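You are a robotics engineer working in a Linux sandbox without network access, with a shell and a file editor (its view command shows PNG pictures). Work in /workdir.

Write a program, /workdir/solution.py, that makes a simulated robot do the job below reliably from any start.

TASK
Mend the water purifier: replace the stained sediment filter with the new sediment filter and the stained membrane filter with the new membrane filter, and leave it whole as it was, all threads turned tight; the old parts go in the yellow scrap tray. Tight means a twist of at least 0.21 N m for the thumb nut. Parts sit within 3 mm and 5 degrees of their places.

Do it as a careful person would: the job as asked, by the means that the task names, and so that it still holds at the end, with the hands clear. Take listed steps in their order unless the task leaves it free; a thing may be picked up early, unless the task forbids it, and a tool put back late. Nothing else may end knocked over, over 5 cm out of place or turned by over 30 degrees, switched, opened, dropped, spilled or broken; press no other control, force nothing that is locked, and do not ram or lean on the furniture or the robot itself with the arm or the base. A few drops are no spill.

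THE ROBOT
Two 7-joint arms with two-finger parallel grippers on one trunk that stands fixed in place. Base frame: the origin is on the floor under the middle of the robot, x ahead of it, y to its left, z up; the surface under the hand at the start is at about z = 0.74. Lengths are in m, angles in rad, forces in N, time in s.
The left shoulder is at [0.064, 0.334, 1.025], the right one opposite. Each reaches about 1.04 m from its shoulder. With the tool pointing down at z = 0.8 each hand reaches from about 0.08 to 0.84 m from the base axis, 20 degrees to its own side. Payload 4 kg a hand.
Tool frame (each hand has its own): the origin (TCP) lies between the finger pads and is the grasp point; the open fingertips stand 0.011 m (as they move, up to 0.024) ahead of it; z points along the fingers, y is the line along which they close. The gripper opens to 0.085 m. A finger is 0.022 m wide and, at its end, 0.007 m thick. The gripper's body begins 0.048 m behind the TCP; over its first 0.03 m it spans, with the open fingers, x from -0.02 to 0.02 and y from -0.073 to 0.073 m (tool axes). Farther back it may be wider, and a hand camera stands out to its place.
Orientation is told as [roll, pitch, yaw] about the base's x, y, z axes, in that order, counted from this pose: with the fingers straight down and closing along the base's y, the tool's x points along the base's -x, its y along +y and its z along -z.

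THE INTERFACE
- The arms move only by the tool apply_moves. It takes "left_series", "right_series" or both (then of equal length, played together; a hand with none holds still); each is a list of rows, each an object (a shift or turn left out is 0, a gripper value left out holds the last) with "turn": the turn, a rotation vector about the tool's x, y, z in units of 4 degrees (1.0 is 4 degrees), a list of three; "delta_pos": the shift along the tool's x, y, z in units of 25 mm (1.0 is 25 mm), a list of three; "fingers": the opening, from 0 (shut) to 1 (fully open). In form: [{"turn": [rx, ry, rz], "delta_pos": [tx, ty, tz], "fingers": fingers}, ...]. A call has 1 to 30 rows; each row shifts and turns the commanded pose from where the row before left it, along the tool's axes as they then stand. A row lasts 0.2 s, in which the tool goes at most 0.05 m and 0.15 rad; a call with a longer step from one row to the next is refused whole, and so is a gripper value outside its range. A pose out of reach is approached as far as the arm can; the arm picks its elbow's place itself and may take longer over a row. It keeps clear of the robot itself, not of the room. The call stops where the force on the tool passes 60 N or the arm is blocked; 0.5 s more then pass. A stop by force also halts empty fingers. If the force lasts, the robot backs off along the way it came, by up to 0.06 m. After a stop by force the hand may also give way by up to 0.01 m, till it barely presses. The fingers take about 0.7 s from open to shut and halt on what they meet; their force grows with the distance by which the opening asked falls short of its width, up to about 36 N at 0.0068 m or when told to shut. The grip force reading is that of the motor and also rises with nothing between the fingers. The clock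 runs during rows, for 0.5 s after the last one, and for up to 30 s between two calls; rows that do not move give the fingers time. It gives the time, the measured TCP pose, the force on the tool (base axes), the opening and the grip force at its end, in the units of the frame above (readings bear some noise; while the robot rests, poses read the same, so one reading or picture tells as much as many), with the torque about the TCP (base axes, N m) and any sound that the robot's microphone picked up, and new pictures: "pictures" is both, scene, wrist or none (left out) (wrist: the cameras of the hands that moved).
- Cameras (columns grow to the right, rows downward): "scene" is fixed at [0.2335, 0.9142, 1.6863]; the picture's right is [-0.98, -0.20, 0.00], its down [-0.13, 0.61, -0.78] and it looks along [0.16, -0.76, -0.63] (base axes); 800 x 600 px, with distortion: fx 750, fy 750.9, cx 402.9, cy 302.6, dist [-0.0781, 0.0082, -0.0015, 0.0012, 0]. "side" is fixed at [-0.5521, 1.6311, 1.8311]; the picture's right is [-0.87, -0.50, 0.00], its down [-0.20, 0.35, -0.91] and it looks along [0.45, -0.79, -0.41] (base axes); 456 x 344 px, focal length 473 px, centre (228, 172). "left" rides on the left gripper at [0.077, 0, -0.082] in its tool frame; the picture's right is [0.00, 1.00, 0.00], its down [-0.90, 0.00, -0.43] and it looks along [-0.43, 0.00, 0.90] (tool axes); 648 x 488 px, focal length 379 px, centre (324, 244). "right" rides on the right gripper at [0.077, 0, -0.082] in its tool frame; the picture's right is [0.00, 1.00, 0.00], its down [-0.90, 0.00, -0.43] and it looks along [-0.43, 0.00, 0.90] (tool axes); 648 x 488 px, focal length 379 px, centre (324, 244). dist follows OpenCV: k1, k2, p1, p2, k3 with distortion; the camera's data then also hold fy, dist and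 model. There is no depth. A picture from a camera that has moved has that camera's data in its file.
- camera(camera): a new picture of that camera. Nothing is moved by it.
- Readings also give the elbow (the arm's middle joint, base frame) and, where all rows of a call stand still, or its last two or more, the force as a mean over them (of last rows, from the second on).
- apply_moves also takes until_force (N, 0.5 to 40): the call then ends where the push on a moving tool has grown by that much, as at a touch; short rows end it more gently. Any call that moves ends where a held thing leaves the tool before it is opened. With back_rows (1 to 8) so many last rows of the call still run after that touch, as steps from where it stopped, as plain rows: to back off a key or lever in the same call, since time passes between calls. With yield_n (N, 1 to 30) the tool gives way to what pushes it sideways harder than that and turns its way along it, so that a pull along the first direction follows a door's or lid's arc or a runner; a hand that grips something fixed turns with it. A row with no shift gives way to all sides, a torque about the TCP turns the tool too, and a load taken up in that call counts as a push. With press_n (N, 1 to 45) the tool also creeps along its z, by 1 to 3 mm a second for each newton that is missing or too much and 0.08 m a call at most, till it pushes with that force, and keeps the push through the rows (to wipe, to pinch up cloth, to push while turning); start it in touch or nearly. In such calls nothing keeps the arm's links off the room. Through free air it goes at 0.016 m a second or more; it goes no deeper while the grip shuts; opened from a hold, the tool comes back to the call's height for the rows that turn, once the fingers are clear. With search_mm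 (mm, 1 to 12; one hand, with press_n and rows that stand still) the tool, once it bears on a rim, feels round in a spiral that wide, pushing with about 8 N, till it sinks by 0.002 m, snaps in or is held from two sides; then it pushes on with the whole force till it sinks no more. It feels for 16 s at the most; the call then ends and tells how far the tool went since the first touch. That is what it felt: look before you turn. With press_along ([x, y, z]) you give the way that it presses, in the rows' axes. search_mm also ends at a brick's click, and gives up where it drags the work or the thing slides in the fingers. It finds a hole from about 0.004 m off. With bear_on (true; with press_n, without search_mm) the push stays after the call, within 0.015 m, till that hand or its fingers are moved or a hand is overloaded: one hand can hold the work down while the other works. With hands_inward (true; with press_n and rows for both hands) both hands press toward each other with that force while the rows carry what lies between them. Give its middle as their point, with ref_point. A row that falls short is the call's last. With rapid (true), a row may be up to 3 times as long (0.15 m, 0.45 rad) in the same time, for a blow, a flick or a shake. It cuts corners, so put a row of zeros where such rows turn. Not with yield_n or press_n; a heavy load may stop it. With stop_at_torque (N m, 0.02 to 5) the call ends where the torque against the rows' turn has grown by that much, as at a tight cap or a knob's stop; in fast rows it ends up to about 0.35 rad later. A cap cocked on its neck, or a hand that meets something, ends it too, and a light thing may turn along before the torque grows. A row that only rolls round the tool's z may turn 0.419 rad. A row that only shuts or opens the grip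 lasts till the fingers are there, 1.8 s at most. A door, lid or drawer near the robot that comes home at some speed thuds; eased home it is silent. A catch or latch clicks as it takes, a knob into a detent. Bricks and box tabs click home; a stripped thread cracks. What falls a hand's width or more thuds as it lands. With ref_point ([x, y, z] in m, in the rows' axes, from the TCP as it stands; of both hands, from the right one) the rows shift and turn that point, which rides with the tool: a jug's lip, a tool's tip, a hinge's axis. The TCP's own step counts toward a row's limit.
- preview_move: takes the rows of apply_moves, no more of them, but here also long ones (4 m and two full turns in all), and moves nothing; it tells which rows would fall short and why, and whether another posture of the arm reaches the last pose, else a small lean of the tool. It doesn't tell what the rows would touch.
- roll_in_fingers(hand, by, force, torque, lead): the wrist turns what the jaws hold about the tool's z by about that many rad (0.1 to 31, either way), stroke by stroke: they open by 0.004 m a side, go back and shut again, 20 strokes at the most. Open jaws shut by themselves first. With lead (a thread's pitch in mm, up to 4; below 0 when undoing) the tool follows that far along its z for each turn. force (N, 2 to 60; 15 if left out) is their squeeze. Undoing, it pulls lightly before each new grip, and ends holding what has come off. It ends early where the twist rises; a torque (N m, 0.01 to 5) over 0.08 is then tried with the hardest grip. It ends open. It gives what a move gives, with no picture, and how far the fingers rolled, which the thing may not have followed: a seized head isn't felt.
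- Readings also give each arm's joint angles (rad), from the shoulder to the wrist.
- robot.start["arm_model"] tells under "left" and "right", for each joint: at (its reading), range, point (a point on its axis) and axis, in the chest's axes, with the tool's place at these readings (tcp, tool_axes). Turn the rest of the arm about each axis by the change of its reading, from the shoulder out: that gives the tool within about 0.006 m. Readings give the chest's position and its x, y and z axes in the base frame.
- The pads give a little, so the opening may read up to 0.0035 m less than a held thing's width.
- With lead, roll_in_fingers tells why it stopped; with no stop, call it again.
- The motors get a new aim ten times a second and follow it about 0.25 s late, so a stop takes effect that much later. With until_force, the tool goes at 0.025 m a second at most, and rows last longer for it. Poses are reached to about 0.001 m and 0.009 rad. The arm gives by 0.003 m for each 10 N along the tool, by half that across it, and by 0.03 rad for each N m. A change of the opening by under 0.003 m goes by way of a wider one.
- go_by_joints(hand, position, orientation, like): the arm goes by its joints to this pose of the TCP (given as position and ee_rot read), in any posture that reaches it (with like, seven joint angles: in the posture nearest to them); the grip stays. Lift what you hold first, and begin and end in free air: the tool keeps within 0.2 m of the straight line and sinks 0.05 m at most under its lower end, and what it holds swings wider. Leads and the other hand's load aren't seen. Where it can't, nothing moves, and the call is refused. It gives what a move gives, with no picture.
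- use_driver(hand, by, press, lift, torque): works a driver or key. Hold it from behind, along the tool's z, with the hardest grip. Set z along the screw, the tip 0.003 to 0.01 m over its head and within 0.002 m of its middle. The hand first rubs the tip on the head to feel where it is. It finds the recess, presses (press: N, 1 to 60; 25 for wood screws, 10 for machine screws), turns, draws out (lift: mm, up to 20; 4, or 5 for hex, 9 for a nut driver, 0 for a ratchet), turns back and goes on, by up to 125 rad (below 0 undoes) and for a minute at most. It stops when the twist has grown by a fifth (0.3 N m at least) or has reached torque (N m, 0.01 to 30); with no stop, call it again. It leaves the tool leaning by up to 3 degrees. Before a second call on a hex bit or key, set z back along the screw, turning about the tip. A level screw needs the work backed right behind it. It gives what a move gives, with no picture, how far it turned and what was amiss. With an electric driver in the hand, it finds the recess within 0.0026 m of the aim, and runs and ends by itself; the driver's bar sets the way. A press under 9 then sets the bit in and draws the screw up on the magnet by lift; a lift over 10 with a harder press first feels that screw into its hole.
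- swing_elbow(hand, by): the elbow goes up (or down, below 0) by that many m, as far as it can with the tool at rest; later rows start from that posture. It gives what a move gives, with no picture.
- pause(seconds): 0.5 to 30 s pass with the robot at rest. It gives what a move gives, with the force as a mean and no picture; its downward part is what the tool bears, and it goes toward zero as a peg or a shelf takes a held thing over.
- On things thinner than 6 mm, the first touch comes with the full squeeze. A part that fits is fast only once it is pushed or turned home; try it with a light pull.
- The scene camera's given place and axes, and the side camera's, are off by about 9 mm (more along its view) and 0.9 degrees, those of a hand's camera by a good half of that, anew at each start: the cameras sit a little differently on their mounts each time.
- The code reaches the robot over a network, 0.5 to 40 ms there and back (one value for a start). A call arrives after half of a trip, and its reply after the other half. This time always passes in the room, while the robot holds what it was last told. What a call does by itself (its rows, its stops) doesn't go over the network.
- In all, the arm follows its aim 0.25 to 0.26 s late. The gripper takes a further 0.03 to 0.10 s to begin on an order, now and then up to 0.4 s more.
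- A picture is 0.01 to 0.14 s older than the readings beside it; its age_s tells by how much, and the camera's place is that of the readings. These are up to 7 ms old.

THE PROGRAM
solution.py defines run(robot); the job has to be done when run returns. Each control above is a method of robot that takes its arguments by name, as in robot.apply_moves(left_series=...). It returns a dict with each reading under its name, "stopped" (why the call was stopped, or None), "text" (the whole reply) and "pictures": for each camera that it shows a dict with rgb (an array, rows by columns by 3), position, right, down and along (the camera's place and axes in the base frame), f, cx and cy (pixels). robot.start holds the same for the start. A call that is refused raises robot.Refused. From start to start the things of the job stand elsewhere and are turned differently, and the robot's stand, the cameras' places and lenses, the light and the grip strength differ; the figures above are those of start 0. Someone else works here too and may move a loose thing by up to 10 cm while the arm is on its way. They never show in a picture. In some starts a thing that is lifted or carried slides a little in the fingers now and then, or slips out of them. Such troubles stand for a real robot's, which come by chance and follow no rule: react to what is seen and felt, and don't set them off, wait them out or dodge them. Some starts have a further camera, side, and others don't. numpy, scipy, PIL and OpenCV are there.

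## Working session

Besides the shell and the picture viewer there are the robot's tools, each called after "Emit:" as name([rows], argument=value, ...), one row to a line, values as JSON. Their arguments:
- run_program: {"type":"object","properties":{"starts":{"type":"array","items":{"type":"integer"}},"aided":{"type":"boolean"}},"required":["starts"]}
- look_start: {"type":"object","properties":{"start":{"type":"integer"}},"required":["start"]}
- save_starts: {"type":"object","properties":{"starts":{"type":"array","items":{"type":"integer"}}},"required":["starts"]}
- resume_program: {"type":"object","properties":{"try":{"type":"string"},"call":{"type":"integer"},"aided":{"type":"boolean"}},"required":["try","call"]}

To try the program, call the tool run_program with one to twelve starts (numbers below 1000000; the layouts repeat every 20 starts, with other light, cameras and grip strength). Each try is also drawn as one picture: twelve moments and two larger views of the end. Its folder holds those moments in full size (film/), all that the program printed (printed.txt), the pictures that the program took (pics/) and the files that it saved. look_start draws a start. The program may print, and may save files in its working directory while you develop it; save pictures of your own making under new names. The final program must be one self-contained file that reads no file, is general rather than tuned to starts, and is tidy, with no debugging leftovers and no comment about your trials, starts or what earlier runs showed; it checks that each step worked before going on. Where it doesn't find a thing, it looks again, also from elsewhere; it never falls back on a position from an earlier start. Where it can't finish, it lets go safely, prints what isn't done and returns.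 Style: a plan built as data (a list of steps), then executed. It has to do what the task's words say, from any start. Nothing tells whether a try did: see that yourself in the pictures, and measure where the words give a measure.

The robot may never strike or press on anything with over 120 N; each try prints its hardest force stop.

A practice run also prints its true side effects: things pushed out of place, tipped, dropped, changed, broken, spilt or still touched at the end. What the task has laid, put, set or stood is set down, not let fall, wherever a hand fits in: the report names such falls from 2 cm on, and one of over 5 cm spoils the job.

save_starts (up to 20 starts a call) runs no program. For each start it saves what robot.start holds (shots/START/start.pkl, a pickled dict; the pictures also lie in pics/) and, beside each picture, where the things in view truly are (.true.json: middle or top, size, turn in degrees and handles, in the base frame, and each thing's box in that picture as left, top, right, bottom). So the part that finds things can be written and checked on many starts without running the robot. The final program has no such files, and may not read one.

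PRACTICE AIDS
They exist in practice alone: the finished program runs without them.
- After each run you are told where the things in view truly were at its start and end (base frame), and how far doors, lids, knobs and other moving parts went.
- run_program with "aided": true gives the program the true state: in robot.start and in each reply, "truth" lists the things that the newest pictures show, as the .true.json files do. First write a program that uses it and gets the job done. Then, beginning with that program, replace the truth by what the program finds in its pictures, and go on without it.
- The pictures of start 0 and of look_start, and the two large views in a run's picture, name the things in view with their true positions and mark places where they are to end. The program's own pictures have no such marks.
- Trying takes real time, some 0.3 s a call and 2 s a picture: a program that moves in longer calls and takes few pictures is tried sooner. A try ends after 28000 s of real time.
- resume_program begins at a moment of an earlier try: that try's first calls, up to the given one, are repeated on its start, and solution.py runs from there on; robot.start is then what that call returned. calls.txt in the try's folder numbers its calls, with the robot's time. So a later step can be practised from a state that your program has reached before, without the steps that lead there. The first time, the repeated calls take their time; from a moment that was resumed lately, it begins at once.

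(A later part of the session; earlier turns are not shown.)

Emit:
run_program(starts=[176,177,178,179,180,181,182,183,184,185,186,187])

```text
start 176: the program ran to its end; ended at 1355 s after 758 calls; force stops 0; side effects: none; picture: runs/050_start176/film.png
truly, at the start (base frame, m): purifier base middle [0.436, -0.045, 0.829], turned -44.0 degrees; sediment filter middle [0.577, 0.187, 0.816], turned 174.0 degrees; carbon filter middle [0.408, -0.018, 0.846], turned -44.0 degrees; membrane filter middle [0.469, 0.19, 0.816], turned 70.0 degrees; polishing filter middle [0.518, -0.124, 0.846], turned -44.0 degrees; clamp plate middle [0.436, -0.045, 0.912], turned -44.0 degrees; link pipe middle [0.381, 0.008, 0.923], turned -44.0 degrees; link pipe middle [0.49, -0.097, 0.923], turned -44.0 degrees; thumb nut middle [0.32, 0.066, 0.914], turned -44.0 degrees; thumb nut middle [0.551, -0.155, 0.914], turned -44.0 degrees; stained sediment filter middle [0.353, 0.034, 0.846], turned -44.0 degrees; stained membrane filter middle [0.463, -0.071, 0.846], turned -44.0 degrees; scrap top [0.544, -0.331, 0.744], turned -111.0 degrees; yellow scrap tray middle [0.544, -0.331, 0.762], turned -111.0 degrees; yellow spark button middle [0.33, 0.295, 0.753], turned -90.0 degrees; blue lock grip middle [0.425, 0.29, 0.752], turned -90.0 degrees
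truly, at the end (base frame, m): purifier base middle [0.436, -0.045, 0.829], turned -44.0 degrees; sediment filter middle [0.354, 0.034, 0.846], turned -170.0 degrees; carbon filter middle [0.408, -0.018, 0.846], turned -44.0 degrees; membrane filter middle [0.464, -0.071, 0.846], turned 117.0 degrees; polishing filter middle [0.518, -0.124, 0.846], turned -44.0 degrees; clamp plate middle [0.436, -0.045, 0.912], turned -44.0 degrees; link pipe middle [0.381, 0.008, 0.923], turned -44.0 degrees; link pipe middle [0.491, -0.098, 0.923], turned -44.0 degrees; thumb nut middle [0.32, 0.066, 0.914], turned 105.0 degrees; thumb nut middle [0.551, -0.156, 0.914], turned -61.0 degrees; stained sediment filter middle [0.499, -0.314, 0.82], turned -165.0 degrees; stained membrane filter middle [0.588, -0.348, 0.82], turned -45.0 degrees; scrap top [0.544, -0.331, 0.744], turned -111.0 degrees; orange gas can middle [0.41, 0.425, 0.805], turned -90.0 degrees; green battery middle [0.355, 0.36, 0.765], turned -90.0 degrees; pot support middle [0.333, 0.535, 0.764], turned 0.0 degrees
The purifier is mended.

start 177: the program ran to its end; ended at 1340 s after 769 calls; force stops 0; side effects: none; picture: runs/050_start177/film.png
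truly, at the start (base frame, m): purifier base middle [0.417, -0.138, 0.829], turned -85.0 degrees; sediment filter middle [0.302, 0.134, 0.816], turned 65.0 degrees; carbon filter middle [0.414, -0.1, 0.846], turned -85.0 degrees; membrane filter middle [0.572, 0.082, 0.816], turned 86.0 degrees; polishing filter middle [0.428, -0.252, 0.846], turned -85.0 degrees; clamp plate middle [0.417, -0.138, 0.912], turned -85.0 degrees; link pipe middle [0.41, -0.063, 0.923], turned -85.0 degrees; link pipe middle [0.424, -0.214, 0.923], turned -85.0 degrees; thumb nut middle [0.402, 0.021, 0.914], turned -85.0 degrees; thumb nut middle [0.432, -0.298, 0.914], turned -85.0 degrees; stained sediment filter middle [0.406, -0.025, 0.846], turned -85.0 degrees; stained membrane filter middle [0.421, -0.176, 0.846], turned -85.0 degrees; scrap top [0.4, -0.422, 0.744], turned -86.0 degrees; blue lock grip middle [0.375, 0.24, 0.752], turned -90.0 degrees
truly, at the end (base frame, m): purifier base middle [0.417, -0.138, 0.829], turned -85.0 degrees; sediment filter middle [0.407, -0.024, 0.846], turned -20.0 degrees; carbon filter middle [0.414, -0.1, 0.846], turned -85.0 degrees; membrane filter middle [0.421, -0.176, 0.846], turned 61.0 degrees; polishing filter middle [0.428, -0.252, 0.846], turned -85.0 degrees; clamp plate middle [0.417, -0.137, 0.912], turned -85.0 degrees; link pipe middle [0.41, -0.062, 0.923], turned -85.0 degrees; link pipe middle [0.425, -0.214, 0.923], turned -85.0 degrees; thumb nut middle [0.402, 0.021, 0.914], turned 53.0 degrees; thumb nut middle [0.432, -0.297, 0.914], turned 30.0 degrees; stained sediment filter middle [0.449, -0.419, 0.82], turned -120.0 degrees; stained membrane filter middle [0.353, -0.424, 0.82], turned -120.0 degrees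; scrap top [0.4, -0.422, 0.744], turned -86.0 degrees; orange gas can middle [0.36, 0.375, 0.805], turned -90.0 degrees; pot support middle [0.283, 0.485, 0.764], turned 0.0 degrees; green battery middle [0.305, 0.31, 0.765], turned -90.0 degrees
The purifier is mended.

start 178: the program ran to its end; ended at 1353 s after 762 calls; force stops 0; side effects: none; picture: runs/050_start178/film.png
truly, at the start (base frame, m): purifier base middle [0.414, -0.114, 0.829], turned -80.0 degrees; sediment filter middle [0.611, -0.123, 0.816], turned -162.0 degrees; carbon filter middle [0.407, -0.076, 0.846], turned -80.0 degrees; membrane filter middle [0.421, 0.128, 0.816], turned -57.0 degrees; polishing filter middle [0.434, -0.226, 0.846], turned -80.0 degrees; clamp plate middle [0.414, -0.114, 0.912], turned -80.0 degrees; link pipe middle [0.401, -0.039, 0.923], turned -80.0 degrees; link pipe middle [0.428, -0.188, 0.923], turned -80.0 degrees; thumb nut middle [0.386, 0.044, 0.914], turned -80.0 degrees; thumb nut middle [0.442, -0.271, 0.914], turned -80.0 degrees; stained sediment filter middle [0.394, -0.001, 0.846], turned -80.0 degrees; stained membrane filter middle [0.421, -0.151, 0.846], turned -80.0 degrees; scrap top [0.521, -0.436, 0.744], turned -87.0 degrees
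truly, at the end (base frame, m): purifier base middle [0.414, -0.114, 0.829], turned -80.0 degrees; sediment filter middle [0.395, -0.001, 0.846], turned -152.0 degrees; carbon filter middle [0.408, -0.076, 0.846], turned -80.0 degrees; membrane filter middle [0.422, -0.151, 0.846], turned -77.0 degrees; polishing filter middle [0.435, -0.226, 0.846], turned -80.0 degrees; clamp plate middle [0.414, -0.113, 0.912], turned -80.0 degrees; link pipe middle [0.401, -0.039, 0.923], turned -80.0 degrees; link pipe middle [0.428, -0.189, 0.923], turned -80.0 degrees; thumb nut middle [0.386, 0.044, 0.914], turned 39.0 degrees; thumb nut middle [0.443, -0.271, 0.914], turned -162.0 degrees; stained sediment filter middle [0.569, -0.433, 0.82], turned -115.0 degrees; stained membrane filter middle [0.474, -0.438, 0.82], turned -139.0 degrees; scrap top [0.521, -0.436, 0.744], turned -87.0 degrees; orange gas can middle [0.46, 0.375, 0.805], turned -90.0 degrees; pot support middle [0.383, 0.485, 0.764], turned 0.0 degrees; pot support middle [0.383, 0.535, 0.764], turned 0.0 degrees
put_in: the second pipe slipped out of the fingers
The purifier is mended.

start 179: the program ran to its end; ended at 1401 s after 805 calls; force stops 0; side effects: none; picture: runs/050_start179/film.png
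truly, at the start (base frame, m): purifier base middle [0.512, -0.04, 0.829], turned -101.0 degrees; sediment filter middle [0.327, 0.017, 0.816], turned 142.0 degrees; carbon filter middle [0.519, -0.003, 0.846], turned -101.0 degrees; membrane filter middle [0.351, 0.204, 0.816], turned 43.0 degrees; polishing filter middle [0.49, -0.152, 0.846], turned -101.0 degrees; clamp plate middle [0.512, -0.04, 0.912], turned -101.0 degrees; link pipe middle [0.526, 0.034, 0.923], turned -101.0 degrees; link pipe middle [0.497, -0.115, 0.923], turned -101.0 degrees; thumb nut middle [0.542, 0.117, 0.914], turned -101.0 degrees; thumb nut middle [0.481, -0.197, 0.914], turned -101.0 degrees; stained sediment filter middle [0.534, 0.072, 0.846], turned -101.0 degrees; stained membrane filter middle [0.505, -0.078, 0.846], turned -101.0 degrees; scrap top [0.479, -0.363, 0.744], turned -110.0 degrees; yellow scrap tray middle [0.479, -0.363, 0.762], turned -110.0 degrees; blue lock grip middle [0.425, 0.29, 0.752], turned -90.0 degrees; black can cover middle [0.55, 0.305, 0.762], turned -90.0 degrees
truly, at the end (base frame, m): purifier base middle [0.512, -0.04, 0.829], turned -101.0 degrees; sediment filter middle [0.534, 0.072, 0.846], turned 101.0 degrees; carbon filter middle [0.519, -0.003, 0.846], turned -101.0 degrees; membrane filter middle [0.506, -0.077, 0.846], turned -87.0 degrees; polishing filter middle [0.49, -0.152, 0.846], turned -101.0 degrees; clamp plate middle [0.513, -0.04, 0.912], turned -101.0 degrees; link pipe middle [0.527, 0.035, 0.923], turned -101.0 degrees; link pipe middle [0.498, -0.115, 0.923], turned -101.0 degrees; thumb nut middle [0.543, 0.117, 0.914], turned -78.0 degrees; thumb nut middle [0.481, -0.197, 0.914], turned -61.0 degrees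; stained sediment filter middle [0.434, -0.348, 0.82], turned -135.0 degrees; stained membrane filter middle [0.524, -0.378, 0.82], turned -60.0 degrees; orange gas can middle [0.41, 0.425, 0.805], turned -90.0 degrees; green battery middle [0.355, 0.36, 0.765], turned -90.0 degrees; pot support middle [0.333, 0.535, 0.764], turned 0.0 degrees; gas knob middle [0.315, 0.425, 0.749], turned -20.0 degrees
The purifier is mended.

start 180: the program ran to its end; ended at 1918 s after 1049 calls; force stops 0; side effects: st lever tipped; st lever was pushed out of place; picture: runs/050_start180/film.png
truly, at the start (base frame, m): purifier base middle [0.449, -0.055, 0.829], turned -128.0 degrees; sediment filter middle [0.43, 0.191, 0.816], turned -139.0 degrees; carbon filter middle [0.473, -0.025, 0.846], turned -128.0 degrees; membrane filter middle [0.532, 0.203, 0.816], turned -15.0 degrees; polishing filter middle [0.379, -0.144, 0.846], turned -128.0 degrees; clamp plate middle [0.449, -0.055, 0.912], turned -128.0 degrees; link pipe middle [0.496, 0.005, 0.923], turned -128.0 degrees; link pipe middle [0.402, -0.115, 0.923], turned -128.0 degrees; thumb nut middle [0.548, 0.071, 0.914], turned -128.0 degrees; thumb nut middle [0.35, -0.181, 0.914], turned -128.0 degrees; stained sediment filter middle [0.52, 0.035, 0.846], turned -128.0 degrees; stained membrane filter middle [0.426, -0.085, 0.846], turned -128.0 degrees; scrap top [0.482, -0.359, 0.744], turned -97.0 degrees; blue lock grip middle [0.425, 0.29, 0.752], turned -90.0 degrees; black can cover middle [0.55, 0.305, 0.762], turned -90.0 degrees; yellow spark button middle [0.33, 0.295, 0.753], turned -90.0 degrees
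truly, at the end (base frame, m): purifier base middle [0.448, -0.054, 0.829], turned -129.0 degrees; sediment filter middle [0.519, 0.036, 0.846], turned -146.0 degrees; carbon filter middle [0.472, -0.024, 0.846], turned -129.0 degrees; membrane filter middle [0.424, -0.083, 0.846], turned -147.0 degrees; polishing filter middle [0.377, -0.142, 0.846], turned -129.0 degrees; clamp plate middle [0.448, -0.053, 0.912], turned -129.0 degrees; link pipe middle [0.495, 0.006, 0.923], turned -128.0 degrees; link pipe middle [0.4, -0.113, 0.923], turned -129.0 degrees; thumb nut middle [0.548, 0.071, 0.914], turned -8.0 degrees; thumb nut middle [0.348, -0.179, 0.914], turned 91.0 degrees; stained sediment filter middle [0.435, -0.353, 0.82], turned -105.0 degrees; stained membrane filter middle [0.53, -0.365, 0.82], turned -135.0 degrees; orange gas can middle [0.41, 0.425, 0.805], turned -90.0 degrees; green battery middle [0.355, 0.36, 0.765], turned -90.0 degrees; pot support middle [0.333, 0.535, 0.764], turned 0.0 degrees; gas knob middle [0.315, 0.425, 0.749], turned -20.0 degrees
put_in: the new membrane filter slipped out of the fingers
put_in: the right hand met something on its way down
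The purifier is mended.

start 181: the program ran to its end; ended at 1466 s after 833 calls; force stops 0; side effects: none; picture: runs/050_start181/film.png
truly, at the start (base frame, m): purifier base middle [0.518, -0.078, 0.829], turned -156.0 degrees; sediment filter middle [0.366, 0.105, 0.816], turned 93.0 degrees; carbon filter middle [0.552, -0.063, 0.846], turned -156.0 degrees; membrane filter middle [0.513, 0.149, 0.816], turned -25.0 degrees; polishing filter middle [0.414, -0.124, 0.846], turned -156.0 degrees; clamp plate middle [0.518, -0.078, 0.912], turned -156.0 degrees; link pipe middle [0.587, -0.047, 0.923], turned -156.0 degrees; link pipe middle [0.448, -0.109, 0.923], turned -156.0 degrees; thumb nut middle [0.664, -0.013, 0.914], turned -156.0 degrees; thumb nut middle [0.371, -0.143, 0.914], turned -156.0 degrees; stained sediment filter middle [0.622, -0.032, 0.846], turned -156.0 degrees; stained membrane filter middle [0.483, -0.093, 0.846], turned -156.0 degrees; scrap top [0.489, -0.3, 0.744], turned -85.0 degrees; yellow scrap tray middle [0.489, -0.3, 0.762], turned -85.0 degrees
truly, at the end (base frame, m): purifier base middle [0.517, -0.078, 0.829], turned -156.0 degrees; sediment filter middle [0.621, -0.032, 0.846], turned -3.0 degrees; carbon filter middle [0.552, -0.063, 0.846], turned -156.0 degrees; membrane filter middle [0.483, -0.094, 0.846], turned -91.0 degrees; polishing filter middle [0.413, -0.125, 0.846], turned -156.0 degrees; clamp plate middle [0.518, -0.078, 0.912], turned -156.0 degrees; link pipe middle [0.587, -0.047, 0.923], turned -156.0 degrees; link pipe middle [0.448, -0.109, 0.923], turned -156.0 degrees; thumb nut middle [0.664, -0.013, 0.914], turned -93.0 degrees; thumb nut middle [0.371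, -0.143, 0.914], turned 122.0 degrees; stained sediment filter middle [0.536, -0.296, 0.82], turned -90.0 degrees; stained membrane filter middle [0.441, -0.305, 0.82], turned -120.0 degrees; scrap top [0.489, -0.3, 0.744], turned -85.0 degrees; orange gas can middle [0.46, 0.425, 0.805], turned -90.0 degrees; green battery middle [0.405, 0.36, 0.765], turned -90.0 degrees; gas knob middle [0.365, 0.425, 0.749], turned -20.0 degrees
The purifier is mended.

start 182: the program ran to its end; ended at 1376 s after 794 calls; force stops 0; side effects: none; picture: runs/050_start182/film.png
truly, at the start (base frame, m): purifier base middle [0.42, -0.061, 0.829], turned -86.0 degrees; sediment filter middle [0.584, -0.053, 0.816], turned -85.0 degrees; carbon filter middle [0.417, -0.023, 0.846], turned -86.0 degrees; membrane filter middle [0.607, 0.123, 0.816], turned -86.0 degrees; polishing filter middle [0.429, -0.175, 0.846], turned -86.0 degrees; clamp plate middle [0.42, -0.061, 0.912], turned -86.0 degrees; link pipe middle [0.414, 0.014, 0.923], turned -86.0 degrees; link pipe middle [0.426, -0.137, 0.923], turned -86.0 degrees; thumb nut middle [0.407, 0.098, 0.914], turned -86.0 degrees; thumb nut middle [0.432, -0.221, 0.914], turned -86.0 degrees; stained sediment filter middle [0.411, 0.052, 0.846], turned -86.0 degrees; stained membrane filter middle [0.423, -0.099, 0.846], turned -86.0 degrees; scrap top [0.434, -0.374, 0.744], turned -99.0 degrees
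truly, at the end (base frame, m): purifier base middle [0.418, -0.061, 0.829], turned -86.0 degrees; sediment filter middle [0.41, 0.052, 0.846], turned -111.0 degrees; carbon filter middle [0.416, -0.024, 0.846], turned -86.0 degrees; membrane filter middle [0.421, -0.099, 0.846], turned -37.0 degrees; polishing filter middle [0.427, -0.175, 0.846], turned -86.0 degrees; clamp plate middle [0.418, -0.061, 0.912], turned -86.0 degrees; link pipe middle [0.413, 0.014, 0.923], turned -86.0 degrees; link pipe middle [0.424, -0.137, 0.923], turned -86.0 degrees; thumb nut middle [0.407, 0.098, 0.914], turned -92.0 degrees; thumb nut middle [0.43, -0.221, 0.914], turned -63.0 degrees; stained sediment filter middle [0.48, -0.382, 0.82], turned -135.0 degrees; stained membrane filter middle [0.385, -0.366, 0.82], turned -45.0 degrees; scrap top [0.434, -0.374, 0.744], turned -99.0 degrees; orange gas can middle [0.46, 0.425, 0.805], turned -90.0 degrees; green battery middle [0.405, 0.36, 0.765], turned -90.0 degrees; gas knob middle [0.365, 0.425, 0.749], turned -20.0 degrees
The purifier is mended.

start 183: the program ran to its end; ended at 1416 s after 785 calls; force stops 0; side effects: none; picture: runs/050_start183/film.png
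truly, at the start (base frame, m): purifier base middle [0.463, -0.129, 0.829], turned -131.0 degrees; sediment filter middle [0.258, -0.034, 0.816], turned 173.0 degrees; carbon filter middle [0.488, -0.101, 0.846], turned -131.0 degrees; membrane filter middle [0.304, 0.128, 0.816], turned -134.0 degrees; polishing filter middle [0.389, -0.216, 0.846], turned -131.0 degrees; clamp plate middle [0.463, -0.129, 0.912], turned -131.0 degrees; link pipe middle [0.513, -0.072, 0.923], turned -131.0 degrees; link pipe middle [0.414, -0.187, 0.923], turned -131.0 degrees; thumb nut middle [0.568, -0.008, 0.914], turned -131.0 degrees; thumb nut middle [0.359, -0.251, 0.914], turned -131.0 degrees; stained sediment filter middle [0.538, -0.043, 0.846], turned -131.0 degrees; stained membrane filter middle [0.439, -0.158, 0.846], turned -131.0 degrees; scrap top [0.467, -0.42, 0.744], turned -95.0 degrees; blue lock grip middle [0.375, 0.24, 0.752], turned -90.0 degrees; yellow scrap tray middle [0.467, -0.42, 0.762], turned -95.0 degrees; yellow spark button middle [0.28, 0.245, 0.753], turned -90.0 degrees
truly, at the end (base frame, m): purifier base middle [0.463, -0.129, 0.829], turned -131.0 degrees; sediment filter middle [0.538, -0.043, 0.846], turned 83.0 degrees; carbon filter middle [0.488, -0.101, 0.846], turned -131.0 degrees; membrane filter middle [0.438, -0.158, 0.846], turned 128.0 degrees; polishing filter middle [0.389, -0.216, 0.846], turned -131.0 degrees; clamp plate middle [0.464, -0.129, 0.912], turned -131.0 degrees; link pipe middle [0.513, -0.072, 0.923], turned -131.0 degrees; link pipe middle [0.413, -0.187, 0.923], turned -131.0 degrees; thumb nut middle [0.568, -0.008, 0.914], turned -91.0 degrees; thumb nut middle [0.359, -0.251, 0.914], turned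 -103.0 degrees; stained sediment filter middle [0.418, -0.416, 0.82], turned -120.0 degrees; stained membrane filter middle [0.515, -0.424, 0.82], turned -135.0 degrees; scrap top [0.467, -0.42, 0.744], turned -95.0 degrees; orange gas can middle [0.36, 0.375, 0.805], turned -90.0 degrees; pot support middle [0.283, 0.485, 0.764], turned 0.0 degrees; green battery middle [0.305, 0.31, 0.765], turned -90.0 degrees
lay_aside: the first nut slipped out of the fingers
put_in: the new sediment filter met something on its way down
The purifier is mended.

start 184: the program ran to its end; ended at 1342 s after 726 calls; force stops 0; side effects: none; picture: runs/050_start184/film.png
truly, at the start (base frame, m): purifier base middle [0.52, -0.16, 0.829], turned -105.0 degrees; sediment filter middle [0.364, -0.157, 0.816], turned -22.0 degrees; carbon filter middle [0.53, -0.123, 0.846], turned -105.0 degrees; membrane filter middle [0.33, -0.006, 0.816], turned 20.0 degrees; polishing filter middle [0.49, -0.27, 0.846], turned -105.0 degrees; clamp plate middle [0.52, -0.16, 0.912], turned -105.0 degrees; link pipe middle [0.54, -0.086, 0.923], turned -105.0 degrees; link pipe middle [0.5, -0.233, 0.923], turned -105.0 degrees; thumb nut middle [0.562, -0.005, 0.914], turned -105.0 degrees; thumb nut middle [0.478, -0.314, 0.914], turned -105.0 degrees; stained sediment filter middle [0.55, -0.05, 0.846], turned -105.0 degrees; stained membrane filter middle [0.51, -0.196, 0.846], turned -105.0 degrees; scrap top [0.484, -0.456, 0.744], turned -83.0 degrees; purifier leaflet middle [0.752, -0.117, 0.873], turned -85.0 degrees; black can cover middle [0.5, 0.205, 0.762], turned -90.0 degrees; blue lock grip middle [0.375, 0.19, 0.752], turned -90.0 degrees
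truly, at the end (base frame, m): purifier base middle [0.52, -0.16, 0.829], turned -105.0 degrees; sediment filter middle [0.551, -0.049, 0.846], turned -53.0 degrees; carbon filter middle [0.53, -0.123, 0.846], turned -105.0 degrees; membrane filter middle [0.51, -0.196, 0.846], turned -24.0 degrees; polishing filter middle [0.49, -0.27, 0.846], turned -105.0 degrees; clamp plate middle [0.52, -0.159, 0.912], turned -105.0 degrees; link pipe middle [0.541, -0.086, 0.923], turned -105.0 degrees; link pipe middle [0.5, -0.233, 0.923], turned -105.0 degrees; thumb nut middle [0.562, -0.005, 0.914], turned -69.0 degrees; thumb nut middle [0.478, -0.314, 0.914], turned -126.0 degrees; stained sediment filter middle [0.532, -0.452, 0.82], turned -120.0 degrees; stained membrane filter middle [0.436, -0.463, 0.82], turned -45.0 degrees; scrap top [0.484, -0.456, 0.744], turned -83.0 degrees; orange gas can middle [0.36, 0.325, 0.805], turned -90.0 degrees; pot support middle [0.283, 0.435, 0.764], turned 0.0 degrees; pot support middle [0.283, 0.485, 0.764], turned 0.0 degrees
The purifier is mended.

start 185: the program ran to its end; ended at 1463 s after 798 calls; force stops 0; side effects: none; picture: runs/050_start185/film.png
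truly, at the start (base frame, m): purifier base middle [0.491, -0.079, 0.829], turned -97.0 degrees; sediment filter middle [0.41, 0.231, 0.816], turned 1.0 degrees; carbon filter middle [0.495, -0.041, 0.846], turned -97.0 degrees; membrane filter middle [0.593, 0.203, 0.816], turned -111.0 degrees; polishing filter middle [0.477, -0.192, 0.846], turned -97.0 degrees; clamp plate middle [0.491, -0.079, 0.912], turned -97.0 degrees; link pipe middle [0.499, -0.003, 0.923], turned -97.0 degrees; link pipe middle [0.482, -0.154, 0.923], turned -97.0 degrees; thumb nut middle [0.509, 0.08, 0.914], turned -97.0 degrees; thumb nut middle [0.472, -0.238, 0.914], turned -97.0 degrees; stained sediment filter middle [0.504, 0.034, 0.846], turned -97.0 degrees; stained membrane filter middle [0.486, -0.116, 0.846], turned -97.0 degrees; scrap top [0.485, -0.368, 0.744], turned -83.0 degrees; yellow scrap tray middle [0.485, -0.368, 0.762], turned -83.0 degrees
truly, at the end (base frame, m): purifier base middle [0.49, -0.079, 0.829], turned -97.0 degrees; sediment filter middle [0.504, 0.034, 0.846], turned -5.0 degrees; carbon filter middle [0.495, -0.041, 0.846], turned -97.0 degrees; membrane filter middle [0.486, -0.116, 0.846], turned -103.0 degrees; polishing filter middle [0.477, -0.192, 0.846], turned -97.0 degrees; clamp plate middle [0.491, -0.078, 0.912], turned -97.0 degrees; link pipe middle [0.5, -0.003, 0.923], turned -97.0 degrees; link pipe middle [0.481, -0.154, 0.923], turned -97.0 degrees; thumb nut middle [0.509, 0.08, 0.914], turned -49.0 degrees; thumb nut middle [0.471, -0.238, 0.914], turned -61.0 degrees; stained sediment filter middle [0.533, -0.362, 0.82], turned -120.0 degrees; stained membrane filter middle [0.438, -0.374, 0.82], turned -135.0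 degrees; scrap top [0.485, -0.368, 0.744], turned -83.0 degrees; orange gas can middle [0.41, 0.425, 0.805], turned -90.0 degrees; green battery middle [0.355, 0.36, 0.765], turned -90.0 degrees; pot support middle [0.333, 0.535, 0.764], turned 0.0 degrees
put_in: the first pipe is not where it was
The purifier is mended.

start 186: the program ran to its end; ended at 1357 s after 786 calls; force stops 0; side effects: none; picture: runs/050_start186/film.png
truly, at the start (base frame, m): purifier base middle [0.57, -0.176, 0.829], turned -58.0 degrees; sediment filter middle [0.365, -0.027, 0.816], turned -127.0 degrees; carbon filter middle [0.549, -0.144, 0.846], turned -58.0 degrees; membrane filter middle [0.599, 0.056, 0.816], turned -176.0 degrees; polishing filter middle [0.63, -0.272, 0.846], turned -58.0 degrees; clamp plate middle [0.57, -0.176, 0.912], turned -58.0 degrees; link pipe middle [0.529, -0.112, 0.923], turned -58.0 degrees; link pipe middle [0.61, -0.24, 0.923], turned -58.0 degrees; thumb nut middle [0.484, -0.041, 0.914], turned -58.0 degrees; thumb nut middle [0.655, -0.311, 0.914], turned -58.0 degrees; stained sediment filter middle [0.509, -0.08, 0.846], turned -58.0 degrees; stained membrane filter middle [0.59, -0.208, 0.846], turned -58.0 degrees; scrap top [0.535, -0.459, 0.744], turned -96.0 degrees; black can cover middle [0.6, 0.205, 0.762], turned -90.0 degrees; blue lock grip middle [0.475, 0.19, 0.752], turned -90.0 degrees; yellow spark button middle [0.38, 0.195, 0.753], turned -90.0 degrees
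truly, at the end (base frame, m): purifier base middle [0.569, -0.176, 0.829], turned -58.0 degrees; sediment filter middle [0.508, -0.079, 0.846], turned -125.0 degrees; carbon filter middle [0.549, -0.144, 0.846], turned -58.0 degrees; membrane filter middle [0.589, -0.208, 0.846], turned 140.0 degrees; polishing filter middle [0.63, -0.272, 0.846], turned -58.0 degrees; clamp plate middle [0.568, -0.176, 0.912], turned -58.0 degrees; link pipe middle [0.528, -0.112, 0.923], turned -58.0 degrees; link pipe middle [0.61, -0.241, 0.923], turned -58.0 degrees; thumb nut middle [0.484, -0.041, 0.914], turned -37.0 degrees; thumb nut middle [0.655, -0.311, 0.914], turned -76.0 degrees; stained sediment filter middle [0.487, -0.455, 0.82], turned -120.0 degrees; stained membrane filter middle [0.583, -0.464, 0.82], turned -62.0 degrees; scrap top [0.535, -0.459, 0.744], turned -96.0 degrees; orange gas can middle [0.46, 0.325, 0.805], turned -90.0 degrees; pot support middle [0.383, 0.435, 0.764], turned 0.0 degrees; pot support middle [0.383, 0.485, 0.764], turned 0.0 degrees
screw_on: the first nut is not where it was
The purifier is mended.

start 187: the program ran to its end; ended at 1558 s after 897 calls; force stops 0; side effects: none; picture: runs/050_start187/film.png
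truly, at the start (base frame, m): purifier base middle [0.479, -0.105, 0.829], turned -131.0 degrees; sediment filter middle [0.467, 0.116, 0.816], turned 9.0 degrees; carbon filter middle [0.504, -0.076, 0.846], turned -131.0 degrees; membrane filter middle [0.507, 0.203, 0.816], turned -37.0 degrees; polishing filter middle [0.405, -0.191, 0.846], turned -131.0 degrees; clamp plate middle [0.479, -0.105, 0.912], turned -131.0 degrees; link pipe middle [0.528, -0.047, 0.923], turned -131.0 degrees; link pipe middle [0.429, -0.163, 0.923], turned -131.0 degrees; thumb nut middle [0.583, 0.016, 0.914], turned -131.0 degrees; thumb nut middle [0.375, -0.226, 0.914], turned -131.0 degrees; stained sediment filter middle [0.553, -0.018, 0.846], turned -131.0 degrees; stained membrane filter middle [0.454, -0.134, 0.846], turned -131.0 degrees; scrap top [0.425, -0.392, 0.744], turned -92.0 degrees; yellow scrap tray middle [0.425, -0.392, 0.762], turned -92.0 degrees
truly, at the end (base frame, m): purifier base middle [0.479, -0.105, 0.829], turned -131.0 degrees; sediment filter middle [0.554, -0.018, 0.846], turned -61.0 degrees; carbon filter middle [0.504, -0.076, 0.846], turned -131.0 degrees; membrane filter middle [0.455, -0.133, 0.846], turned 121.0 degrees; polishing filter middle [0.405, -0.191, 0.846], turned -131.0 degrees; clamp plate middle [0.48, -0.105, 0.912], turned -131.0 degrees; link pipe middle [0.529, -0.047, 0.923], turned -131.0 degrees; link pipe middle [0.43, -0.162, 0.923], turned -131.0 degrees; thumb nut middle [0.583, 0.017, 0.914], turned -47.0 degrees; thumb nut middle [0.375, -0.226, 0.914], turned -17.0 degrees; stained sediment filter middle [0.474, -0.394, 0.82], turned -120.0 degrees; stained membrane filter middle [0.377, -0.39,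 0.82], turned -135.0 degrees; scrap top [0.425, -0.392, 0.744], turned -92.0 degrees; orange gas can middle [0.41, 0.425, 0.805], turned -90.0 degrees; green battery middle [0.355, 0.36, 0.765], turned -90.0 degrees; pot support middle [0.333, 0.535, 0.764], turned 0.0 degrees
The purifier is mended.
```

View /workdir/runs/050_start180/film.png

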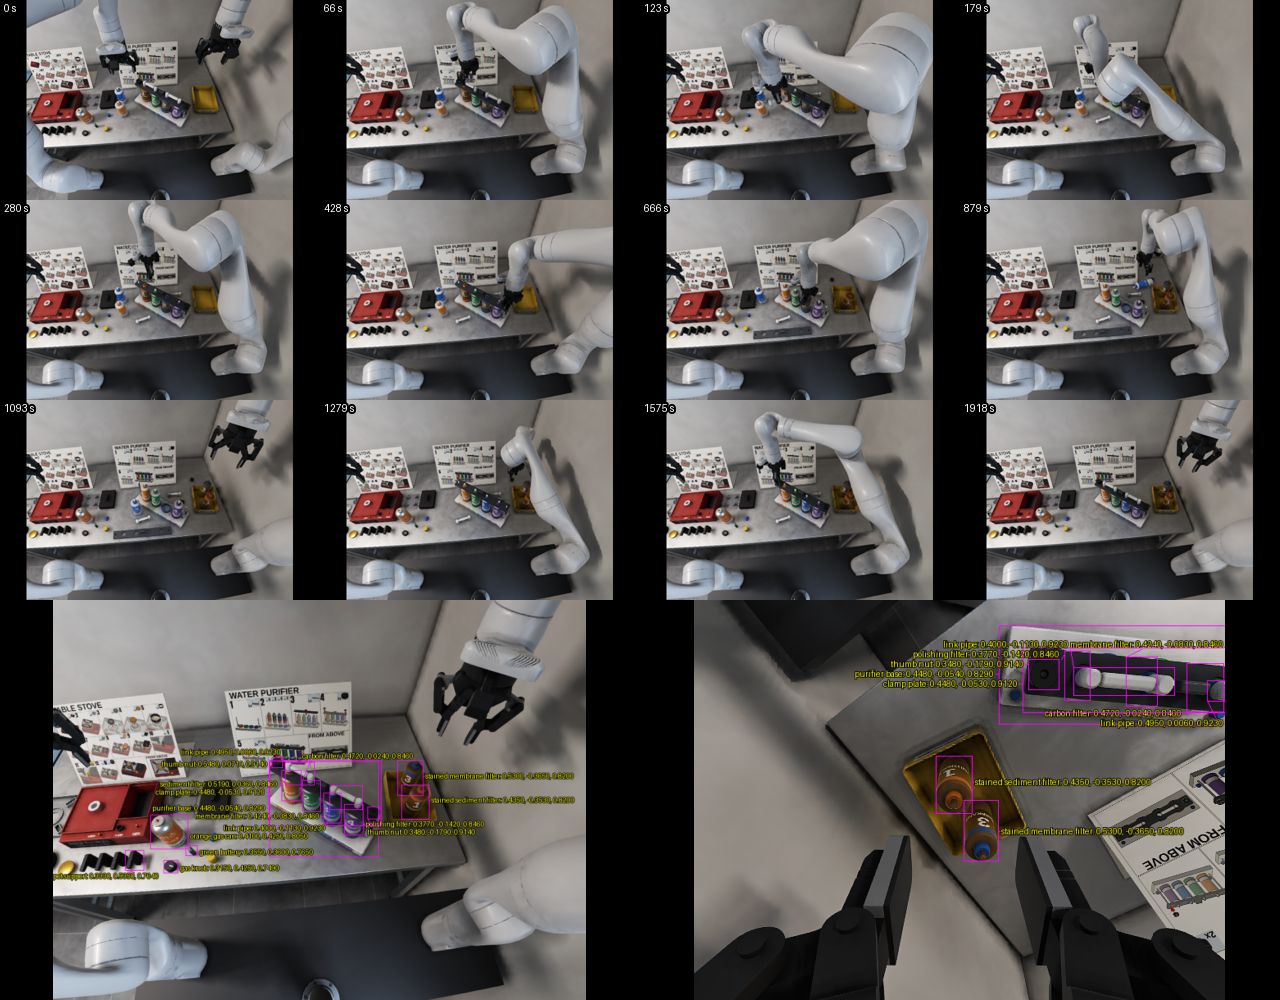

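```bash
cd /workdir; cat runs/050_start180/printed.txt; ls runs/050_start180/pics | grep png | tr '\n' ' '; echo; ls runs/050_start180/film; grep camera runs/050_start180/calls.txt | awk '{printf "%s:%s ",$1,$2}'; cat dev/mont.py
```

```text
put_in: the new membrane filter slipped out of the fingers
put_in: the right hand met something on its way down
The purifier is mended.
000_left.png 000_right.png 000_scene.png 000_side.png 007_right.png 012_right.png 015_right.png 019_right.png 022_right.png 026_right.png 030_right.png 034_right.png 039_right.png 043_right.png 052_right.png 061_right.png 066_right.png 069_right.png 078_right.png 087_right.png 091_right.png 095_right.png 1020_right.png 1023_right.png 1036_right.png 1040_right.png 1048_right.png 1052_right.png 1076_right.png 1080_right.png 1088_right.png 1092_right.png 185_right.png 193_right.png 197_right.png 200_right.png 292_right.png 300_right.png 305_right.png 308_right.png 316_right.png 323_right.png 328_right.png 332_right.png 341_right.png 349_right.png 354_left.png 357_left.png 361_left.png 365_left.png 369_left.png 378_left.png 382_left.png 401_right.png 404_right.png 413_right.png 420_right.png 427_left.png 431_left.png 442_left.png 445_left.png 449_left.png 455_right.png 458_right.png 461_right.png 467_right.png 471_right.png 480_right.png 488_right.png 491_right.png 494_right.png 497_right.png 502_right.png 507_right.png 518_right.png 522_right.png 531_right.png 538_right.png 541_right.png 544_right.png 547_right.png 553_right.png 557_right.png 568_right.png 581_right.png 584_right.png 587_right.png 590_right.png 595_right.png 599_right.png 602_right.png 605_right.png 610_right.png 614_right.png 623_right.png 627_right.png 643_right.png 647_right.png 656_right.png 688_right.png 693_right.png 702_right.png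 706_right.png 826_right.png 829_right.png 840_right.png 844_right.png 852_right.png 856_right.png 933_right.png 936_right.png 958_right.png 961_right.png 977_right.png 980_right.png 
00_0s.png
01_66s.png
02_123s.png
03_179s.png
04_280s.png
05_428s.png
06_666s.png
07_879s.png
08_1093s.png
09_1279s.png
10_1575s.png
11_1918s.png
5:16.8 9:22.6 12:25.9 15:29.6 18:32.4 21:36.9 24:43.3 27:49.6 31:68.5 34:72.8 41:87.6 48:104.2 52:109.2 55:112.2 62:124.2 69:140.7 73:146.1 76:148.4 155:284.4 162:300.6 166:305.1 169:307.5 254:443.2 261:459.7 266:464.7 269:467.5 276:478.1 283:495.2 288:500.9 291:508.7 300:525.8 307:542.2 312:554.2 315:560.5 318:566.9 322:577.9 326:587.3 334:599.3 338:608.3 356:651.2 359:658.9 367:673.8 374:690.3 380:703.4 384:712.7 395:729.1 398:735.2 401:741.0 407:766.5 410:772.9 413:778.8 418:795.9 422:806.0 431:824.6 438:844.6 441:847.5 444:853.8 447:859.3 452:872.3 456:882.6 467:910.9 471:921.0 479:938.2 486:958.2 489:961.1 492:967.5 495:973.4 500:986.4 504:996.7 515:1026.5 527:1055.9 530:1061.2 533:1067.8 536:1073.6 540:1094.2 544:1103.2 547:1109.8 550:1115.7 555:1133.7 559:1143.1 567:1156.7 571:1166.0 587:1197.7 591:1207.2 599:1219.5 631:1270.5 635:1279.9 644:1296.4 648:1301.6 766:1481.8 769:1484.0 779:1496.8 783:1506.3 791:1518.2 795:1521.8 871:1653.9 874:1656.2 895:1690.3 898:1692.5 914:1724.1 917:1726.5 956:1770.7 959:1773.0 972:1789.0 976:1798.3 984:1811.1 988:1814.2 1011:1849.6 1015:1859.0 1023:1873.0 1027:1876.1 import sys
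from PIL import Image
# usage: mont.py out cols scale files...
out, cols, sc, files = sys.argv[1], int(sys.argv[2]), float(sys.argv[3]), sys.argv[4:]
ims=[Image.open(f).convert('RGB') for f in files]
ims=[i.resize((int(i.width*sc),int(i.height*sc)),Image.LANCZOS) for i in ims]
w=max(i.width for i in ims); h=max(i.height for i in ims)
W=Image.new('RGB',(w*cols,h*((len(ims)+cols-1)//cols)))
for n,i in enumerate(ims): W.paste(i,((n%cols)*w,(n//cols)*h))
W.save(out)
```

```bash
cd /workdir; cat src/d_find.py
```

```text
CELL = 0.003
XS, YS = np.arange(0.1, 0.9, CELL), np.arange(-0.7, 0.5, CELL)      # the grid laid over the table
GRID = lattice(XS, YS).reshape(len(XS), len(YS), 2)


def ramp(value, low, high):
    return np.clip((value - low) / (high - low), 0, 1)


def likeness(colours, look):
    """How much each cell of a plan picture has a look: a hue, 'white', or 'dark' or 'pale' against its surround."""
    hue, saturation, value = cv2.split(cv2.cvtColor(colours, cv2.COLOR_RGB2HSV))
    if look == 'dark':
        return ramp(value / (cv2.GaussianBlur(value, (0, 0), 0.035 / CELL) + 0.01), 0.8, 0.5)
    if look == 'white':
        return ramp(value, 0.35, 0.55) * ramp(saturation, 0.3, 0.15)
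    if look == 'pale':
        return ramp(value - cv2.GaussianBlur(value, (0, 0), 0.01 / CELL), 0, 0.07) * ramp(saturation, 0.3, 0.15)
    middle, spread = HUES[look]
    near = np.exp(-0.5 * (wrap(hue - middle, 360) / spread) ** 2)
    return near * ramp(saturation, 0.22, 0.42) * ramp(value, 0.08, 0.16)


def candidates(kind, parts, views, others, floor, allowed, count=4):
    """The poses on the allowed cells of a level floor at which a kind's marks, and its parts', agree with the views."""
    if not allowed.any():
        return []
    marks = [(look, round(floor + local[2, 3] + z, 3), turned(points, heading(local)) + local[:2, 3])
             for each, local in [(kind, frame())] + [(part.kind, part.local) for part in parts]
             for look, z, points in each.marks]
    heights = {mark[1] for mark in marks}
    plans = dict(zip(heights, zip(*(view.plans(GRID, heights, others) for view in views))))
    size = max(np.hypot(*mark[2].T).max() for mark in marks)
    pad, maps = int(size / CELL) + 2, {}
    for look, z in {mark[:2] for mark in marks}:
        total, seen_by = 0.003, 0.01
        for colours, seen in plans[z]:
            like = likeness(colours, look.lstrip('-'))
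            total, seen_by = total + seen * (1 - like if look[0] == '-' else like), seen_by + seen
        maps[look, z] = np.pad((total / seen_by).astype(np.float32), pad)
    stride = 2 if size > 0.1 else 1
    xs, ys = XS[::stride], YS[::stride]
    best, best_yaw = np.full((len(xs), len(ys)), -np.inf), np.zeros((len(xs), len(ys)))
    for yaw in np.arange(0, kind.period + 1e-6, 0.003 * (1 + stride) / size):
        score = 0
        for look, z, points in marks:
            cells = np.round(turned(points, yaw) / CELL).astype(int) + pad
            total = sum(maps[look, z][i:i + len(XS):stride, j:j + len(YS):stride] for i, j in cells)
            score = score + np.log(0.15 + total / len(cells))
        better = score > best
        best[better], best_yaw[better] = score[better], yaw
    best[~allowed[::stride, ::stride]] = -np.inf
    poses = []
    while len(poses) < count and best.max() > -np.inf:
        i, j = np.unravel_index(best.argmax(), best.shape)
        poses.append(level(xs[i], ys[j], floor, best_yaw[i, j]))
        best[np.hypot(xs[:, None] - xs[i], ys - ys[j]) < 0.02] = -np.inf
    return poses


def height_map(things):
    """How high the things stand over each cell of the grid."""
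    heights = np.zeros((len(XS), len(YS)), np.float32)
    for thing in things:
        for solid in thing.kind.solids:
            corners = transform(thing.body, solid.corners())
            cells = np.round((corners[:, 1::-1] - (YS[0], XS[0])) / CELL).astype(np.int32)
            cover = cv2.fillConvexPoly(np.zeros_like(heights), cv2.convexHull(cells), corners[:, 2].max() - TABLE)
            heights = np.maximum(heights, cover)
    return heights


def around(pose, radius):
    """The cells of the grid within some distance of a pose."""
    return np.hypot(XS[:, None] - pose[0, 3], YS - pose[1, 3]) < radius


def disc(radius):
    cells = int(radius / CELL)
    return np.hypot(*np.ogrid[-cells:cells + 1, -cells:cells + 1]) < cells + 0.5


def distance_to(cells):
    """The distance from each cell of the grid to the marked ones; below 0 within them."""
    outside, inside = (cv2.distanceTransform(each.astype(np.uint8), cv2.DIST_L2, cv2.DIST_MASK_PRECISE)
                       for each in (~cells, cells))
    return ((outside - inside) * CELL).clip(-1, 1)


def lookup(grid, places, points, *layers):
    """The least value of a grid under a set of points, laid out at each of the places."""
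    cells = np.round((places[:, None] + points - (XS[0], YS[0])) / CELL).astype(int)
    return grid[(*layers, cells[..., 0].clip(0, len(XS) - 1), cells[..., 1].clip(0, len(YS) - 1))].min(1)


class Room:
    """The room that some things, and a map of further heights, leave over the table."""
    UNDER = 0.12        # up to this height there is room under the things that rest higher

    def __init__(self, things, heights):
        lower = [thing for thing in things if thing.pose[2, 3] < TABLE + self.UNDER]
        low, self.heights = (np.maximum(height_map(each), heights).round(3) for each in (lower, things))
        self.levels = np.unique(np.append([low, self.heights], self.UNDER))
        self.gaps = np.array([distance_to((low if z < self.UNDER else self.heights) > z) for z in self.levels])

    def gap(self, places, points):
        """How far a set of points, laid out at each of the places, keeps from what stands as high as they are."""
        return lookup(self.gaps, places, points[:, :2], np.searchsorted(self.levels[1:], points[:, 2] - TABLE))


class Table:
    """Where the table is bare, and what stands on and around it besides the things of the job."""

    def __init__(self, views, scene):
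        beside = distance_to(height_map(scene) > 0)
        self.bare = np.zeros(beside.shape, bool)
        steps = []
        for view in views:
            (colours, seen), = view.plans(GRID, [TABLE])
            _, saturation, value = cv2.split(cv2.cvtColor(colours, cv2.COLOR_RGB2HSV))
            step = np.abs(np.gradient(np.log(cv2.GaussianBlur(value, (0, 0), 0.7) + 0.05)))
            plain = seen & (saturation < 0.3) & (value > 0.25) & (np.hypot(*step) < 0.035) & (beside > 0)
            regions, _ = ndimage.label(ndimage.binary_opening(plain, disc(0.01)))
            touching = np.bincount(regions[beside < 0.025], minlength=regions.max() + 1) > 60
            self.bare |= touching[regions] & (regions > 0)
            steps.append(np.ma.array(step, mask=[~seen] * 2))
        front, wall = (self.border(steps, beside < 0, axis) for axis in (0, 1))
        self.wall = YS[wall]
        self.top = (XS[:, None] > XS[front + 1]) & (YS > YS[wall + 1])
        self.bare = ndimage.binary_closing(self.bare, disc(0.007)) & self.top
        clutter = ndimage.binary_opening(~self.bare & (beside > 0.015), disc(0.007))
        clutter[:front + 6] = False
        self.to_clutter = distance_to(clutter)

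    @staticmethod
    def border(steps, taken, axis):
        """The first long straight edge before the things: the table's front (axis 0) or the wall's foot (1)."""
        lines = np.ma.array([np.ma.median(step[axis], axis=1 - axis) for step in steps]).mean(0).filled(1.0)
        first = np.flatnonzero(taken.any(1 - axis))[0]
        return max(np.flatnonzero(lines[:first] > 0.04), default=0)
```

```bash
cd /workdir/runs/050_start180/pics; python3 /workdir/dev/mont.py /tmp/m1.png 4 0.6 427_left.png 431_left.png 442_left.png 445_left.png 449_left.png 455_right.png 467_right.png 471_right.png 480_right.png 488_right.png 502_right.png 507_right.png; python3 /workdir/dev/mont.py /tmp/m2.png 4 0.6 518_right.png 522_right.png 531_right.png 538_right.png 553_right.png 557_right.png 568_right.png 581_right.png 584_right.png 587_right.png 595_right.png 610_right.png; sed -n 380,545p ../calls.txt | awk '{printf "%s:%s:%s ",$1,$2,substr($4,1,5)}'
```

```text
380:703.4:camer 381:710.0:apply 382:711.7:apply 383:712.7:pause 384:712.7:camer 385:713.6:apply 386:716.1:apply 387:717.7:apply 388:719.6:apply 389:721.9:apply 390:722.9:go_by 391:724.5:apply 392:725.2:apply 393:728.1:go_by 394:729.1:pause 395:729.1:camer 396:734.2:go_by 397:735.2:pause 398:735.2:camer 399:740.0:go_by 400:741.0:pause 401:741.0:camer 402:753.5:go_by 403:759.6:go_by 404:763.1:go_by 405:765.5:go_by 406:766.5:pause 407:766.5:camer 408:771.9:go_by 409:772.9:pause 410:772.9:camer 411:777.8:go_by 412:778.8:pause 413:778.8:camer 414:788.4:apply 415:794.2:go_by 416:794.9:apply 417:795.9:pause 418:795.9:camer 419:802.5:apply 420:805.0:apply 421:806.0:pause 422:806.0:camer 423:807.4:apply 424:811.9:apply 425:813.6:apply 426:815.5:apply 427:818.3:apply 428:821.3:go_by 429:823.6:go_by 430:824.6:pause 431:824.6:camer 432:831.1:apply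 433:836.0:apply 434:839.5:apply 435:840.6:apply 436:843.5:apply 437:844.6:pause 438:844.6:camer 439:846.4:go_by 440:847.4:pause 441:847.5:camer 442:852.8:go_by 443:853.8:pause 444:853.8:camer 445:858.3:go_by 446:859.3:pause 447:859.3:camer 448:867.9:apply 449:870.6:go_by 450:871.3:apply 451:872.3:pause 452:872.3:camer 453:878.9:apply 454:881.6:apply 455:882.6:pause 456:882.6:camer 457:885.4:apply 458:887.6:swing 459:892.0:apply 460:894.1:apply 461:896.2:apply 462:897.1:apply 463:898.6:apply 464:909.2:go_by 465:909.9:apply 466:910.9:pause 467:910.9:camer 468:917.5:apply 469:920.0:apply 470:921.0:pause 471:921.0:camer 472:922.4:apply 473:926.9:apply 474:928.5:apply 475:930.5:apply 476:933.2:apply 477:937.2:go_by 478:938.2:pause 479:938.2:camer 480:944.7:apply 481:949.5:apply 482:953.1:apply 483:954.2:apply 484:957.1:apply 485:958.2:pause 486:958.2:camer 487:960.1:go_by 488:961.1:pause 489:961.1:camer 490:966.5:go_by 491:967.5:pause 492:967.5:camer 493:972.4:go_by 494:973.4:pause 495:973.4:camer 496:983.0:apply 497:984.6:go_by 498:985.4:apply 499:986.4:pause 500:986.4:camer 501:993.0:apply 502:995.7:apply 503:996.7:pause 504:996.7:camer 505:999.0:apply 506:1003.6:swing 507:1008.1:apply 508:1009.8:apply 509:1011.7:apply 510:1013.6:apply 511:1015.7:apply 512:1017.2:apply 513:1025.5:go_by 514:1026.5:pause 515:1026.5:camer 516:1029.1:apply 517:1030.8:swing 518:1037.3:apply 519:1039.6:apply 520:1043.3:apply 521:1044.6:apply 522:1048.5:apply 523:1050.0:apply 524:1053.2:apply 525:1054.9:apply 526:1055.9:pause 527:1055.9:camer 528:1060.2:go_by 529:1061.2:pause 530:1061.2:camer 531:1066.8:go_by 532:1067.8:pause 533:1067.8:camer 534:1072.6:go_by 535:1073.6:pause 536:1073.6:camer 537:1087.2:go_by 538:1093.2:go_by 539:1094.2:pause 540:1094.2:camer 541:1100.2:go_by 542:1102.2:go_by 543:1103.2:pause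 544:1103.2:camer 545:1108.8:go_by 
```

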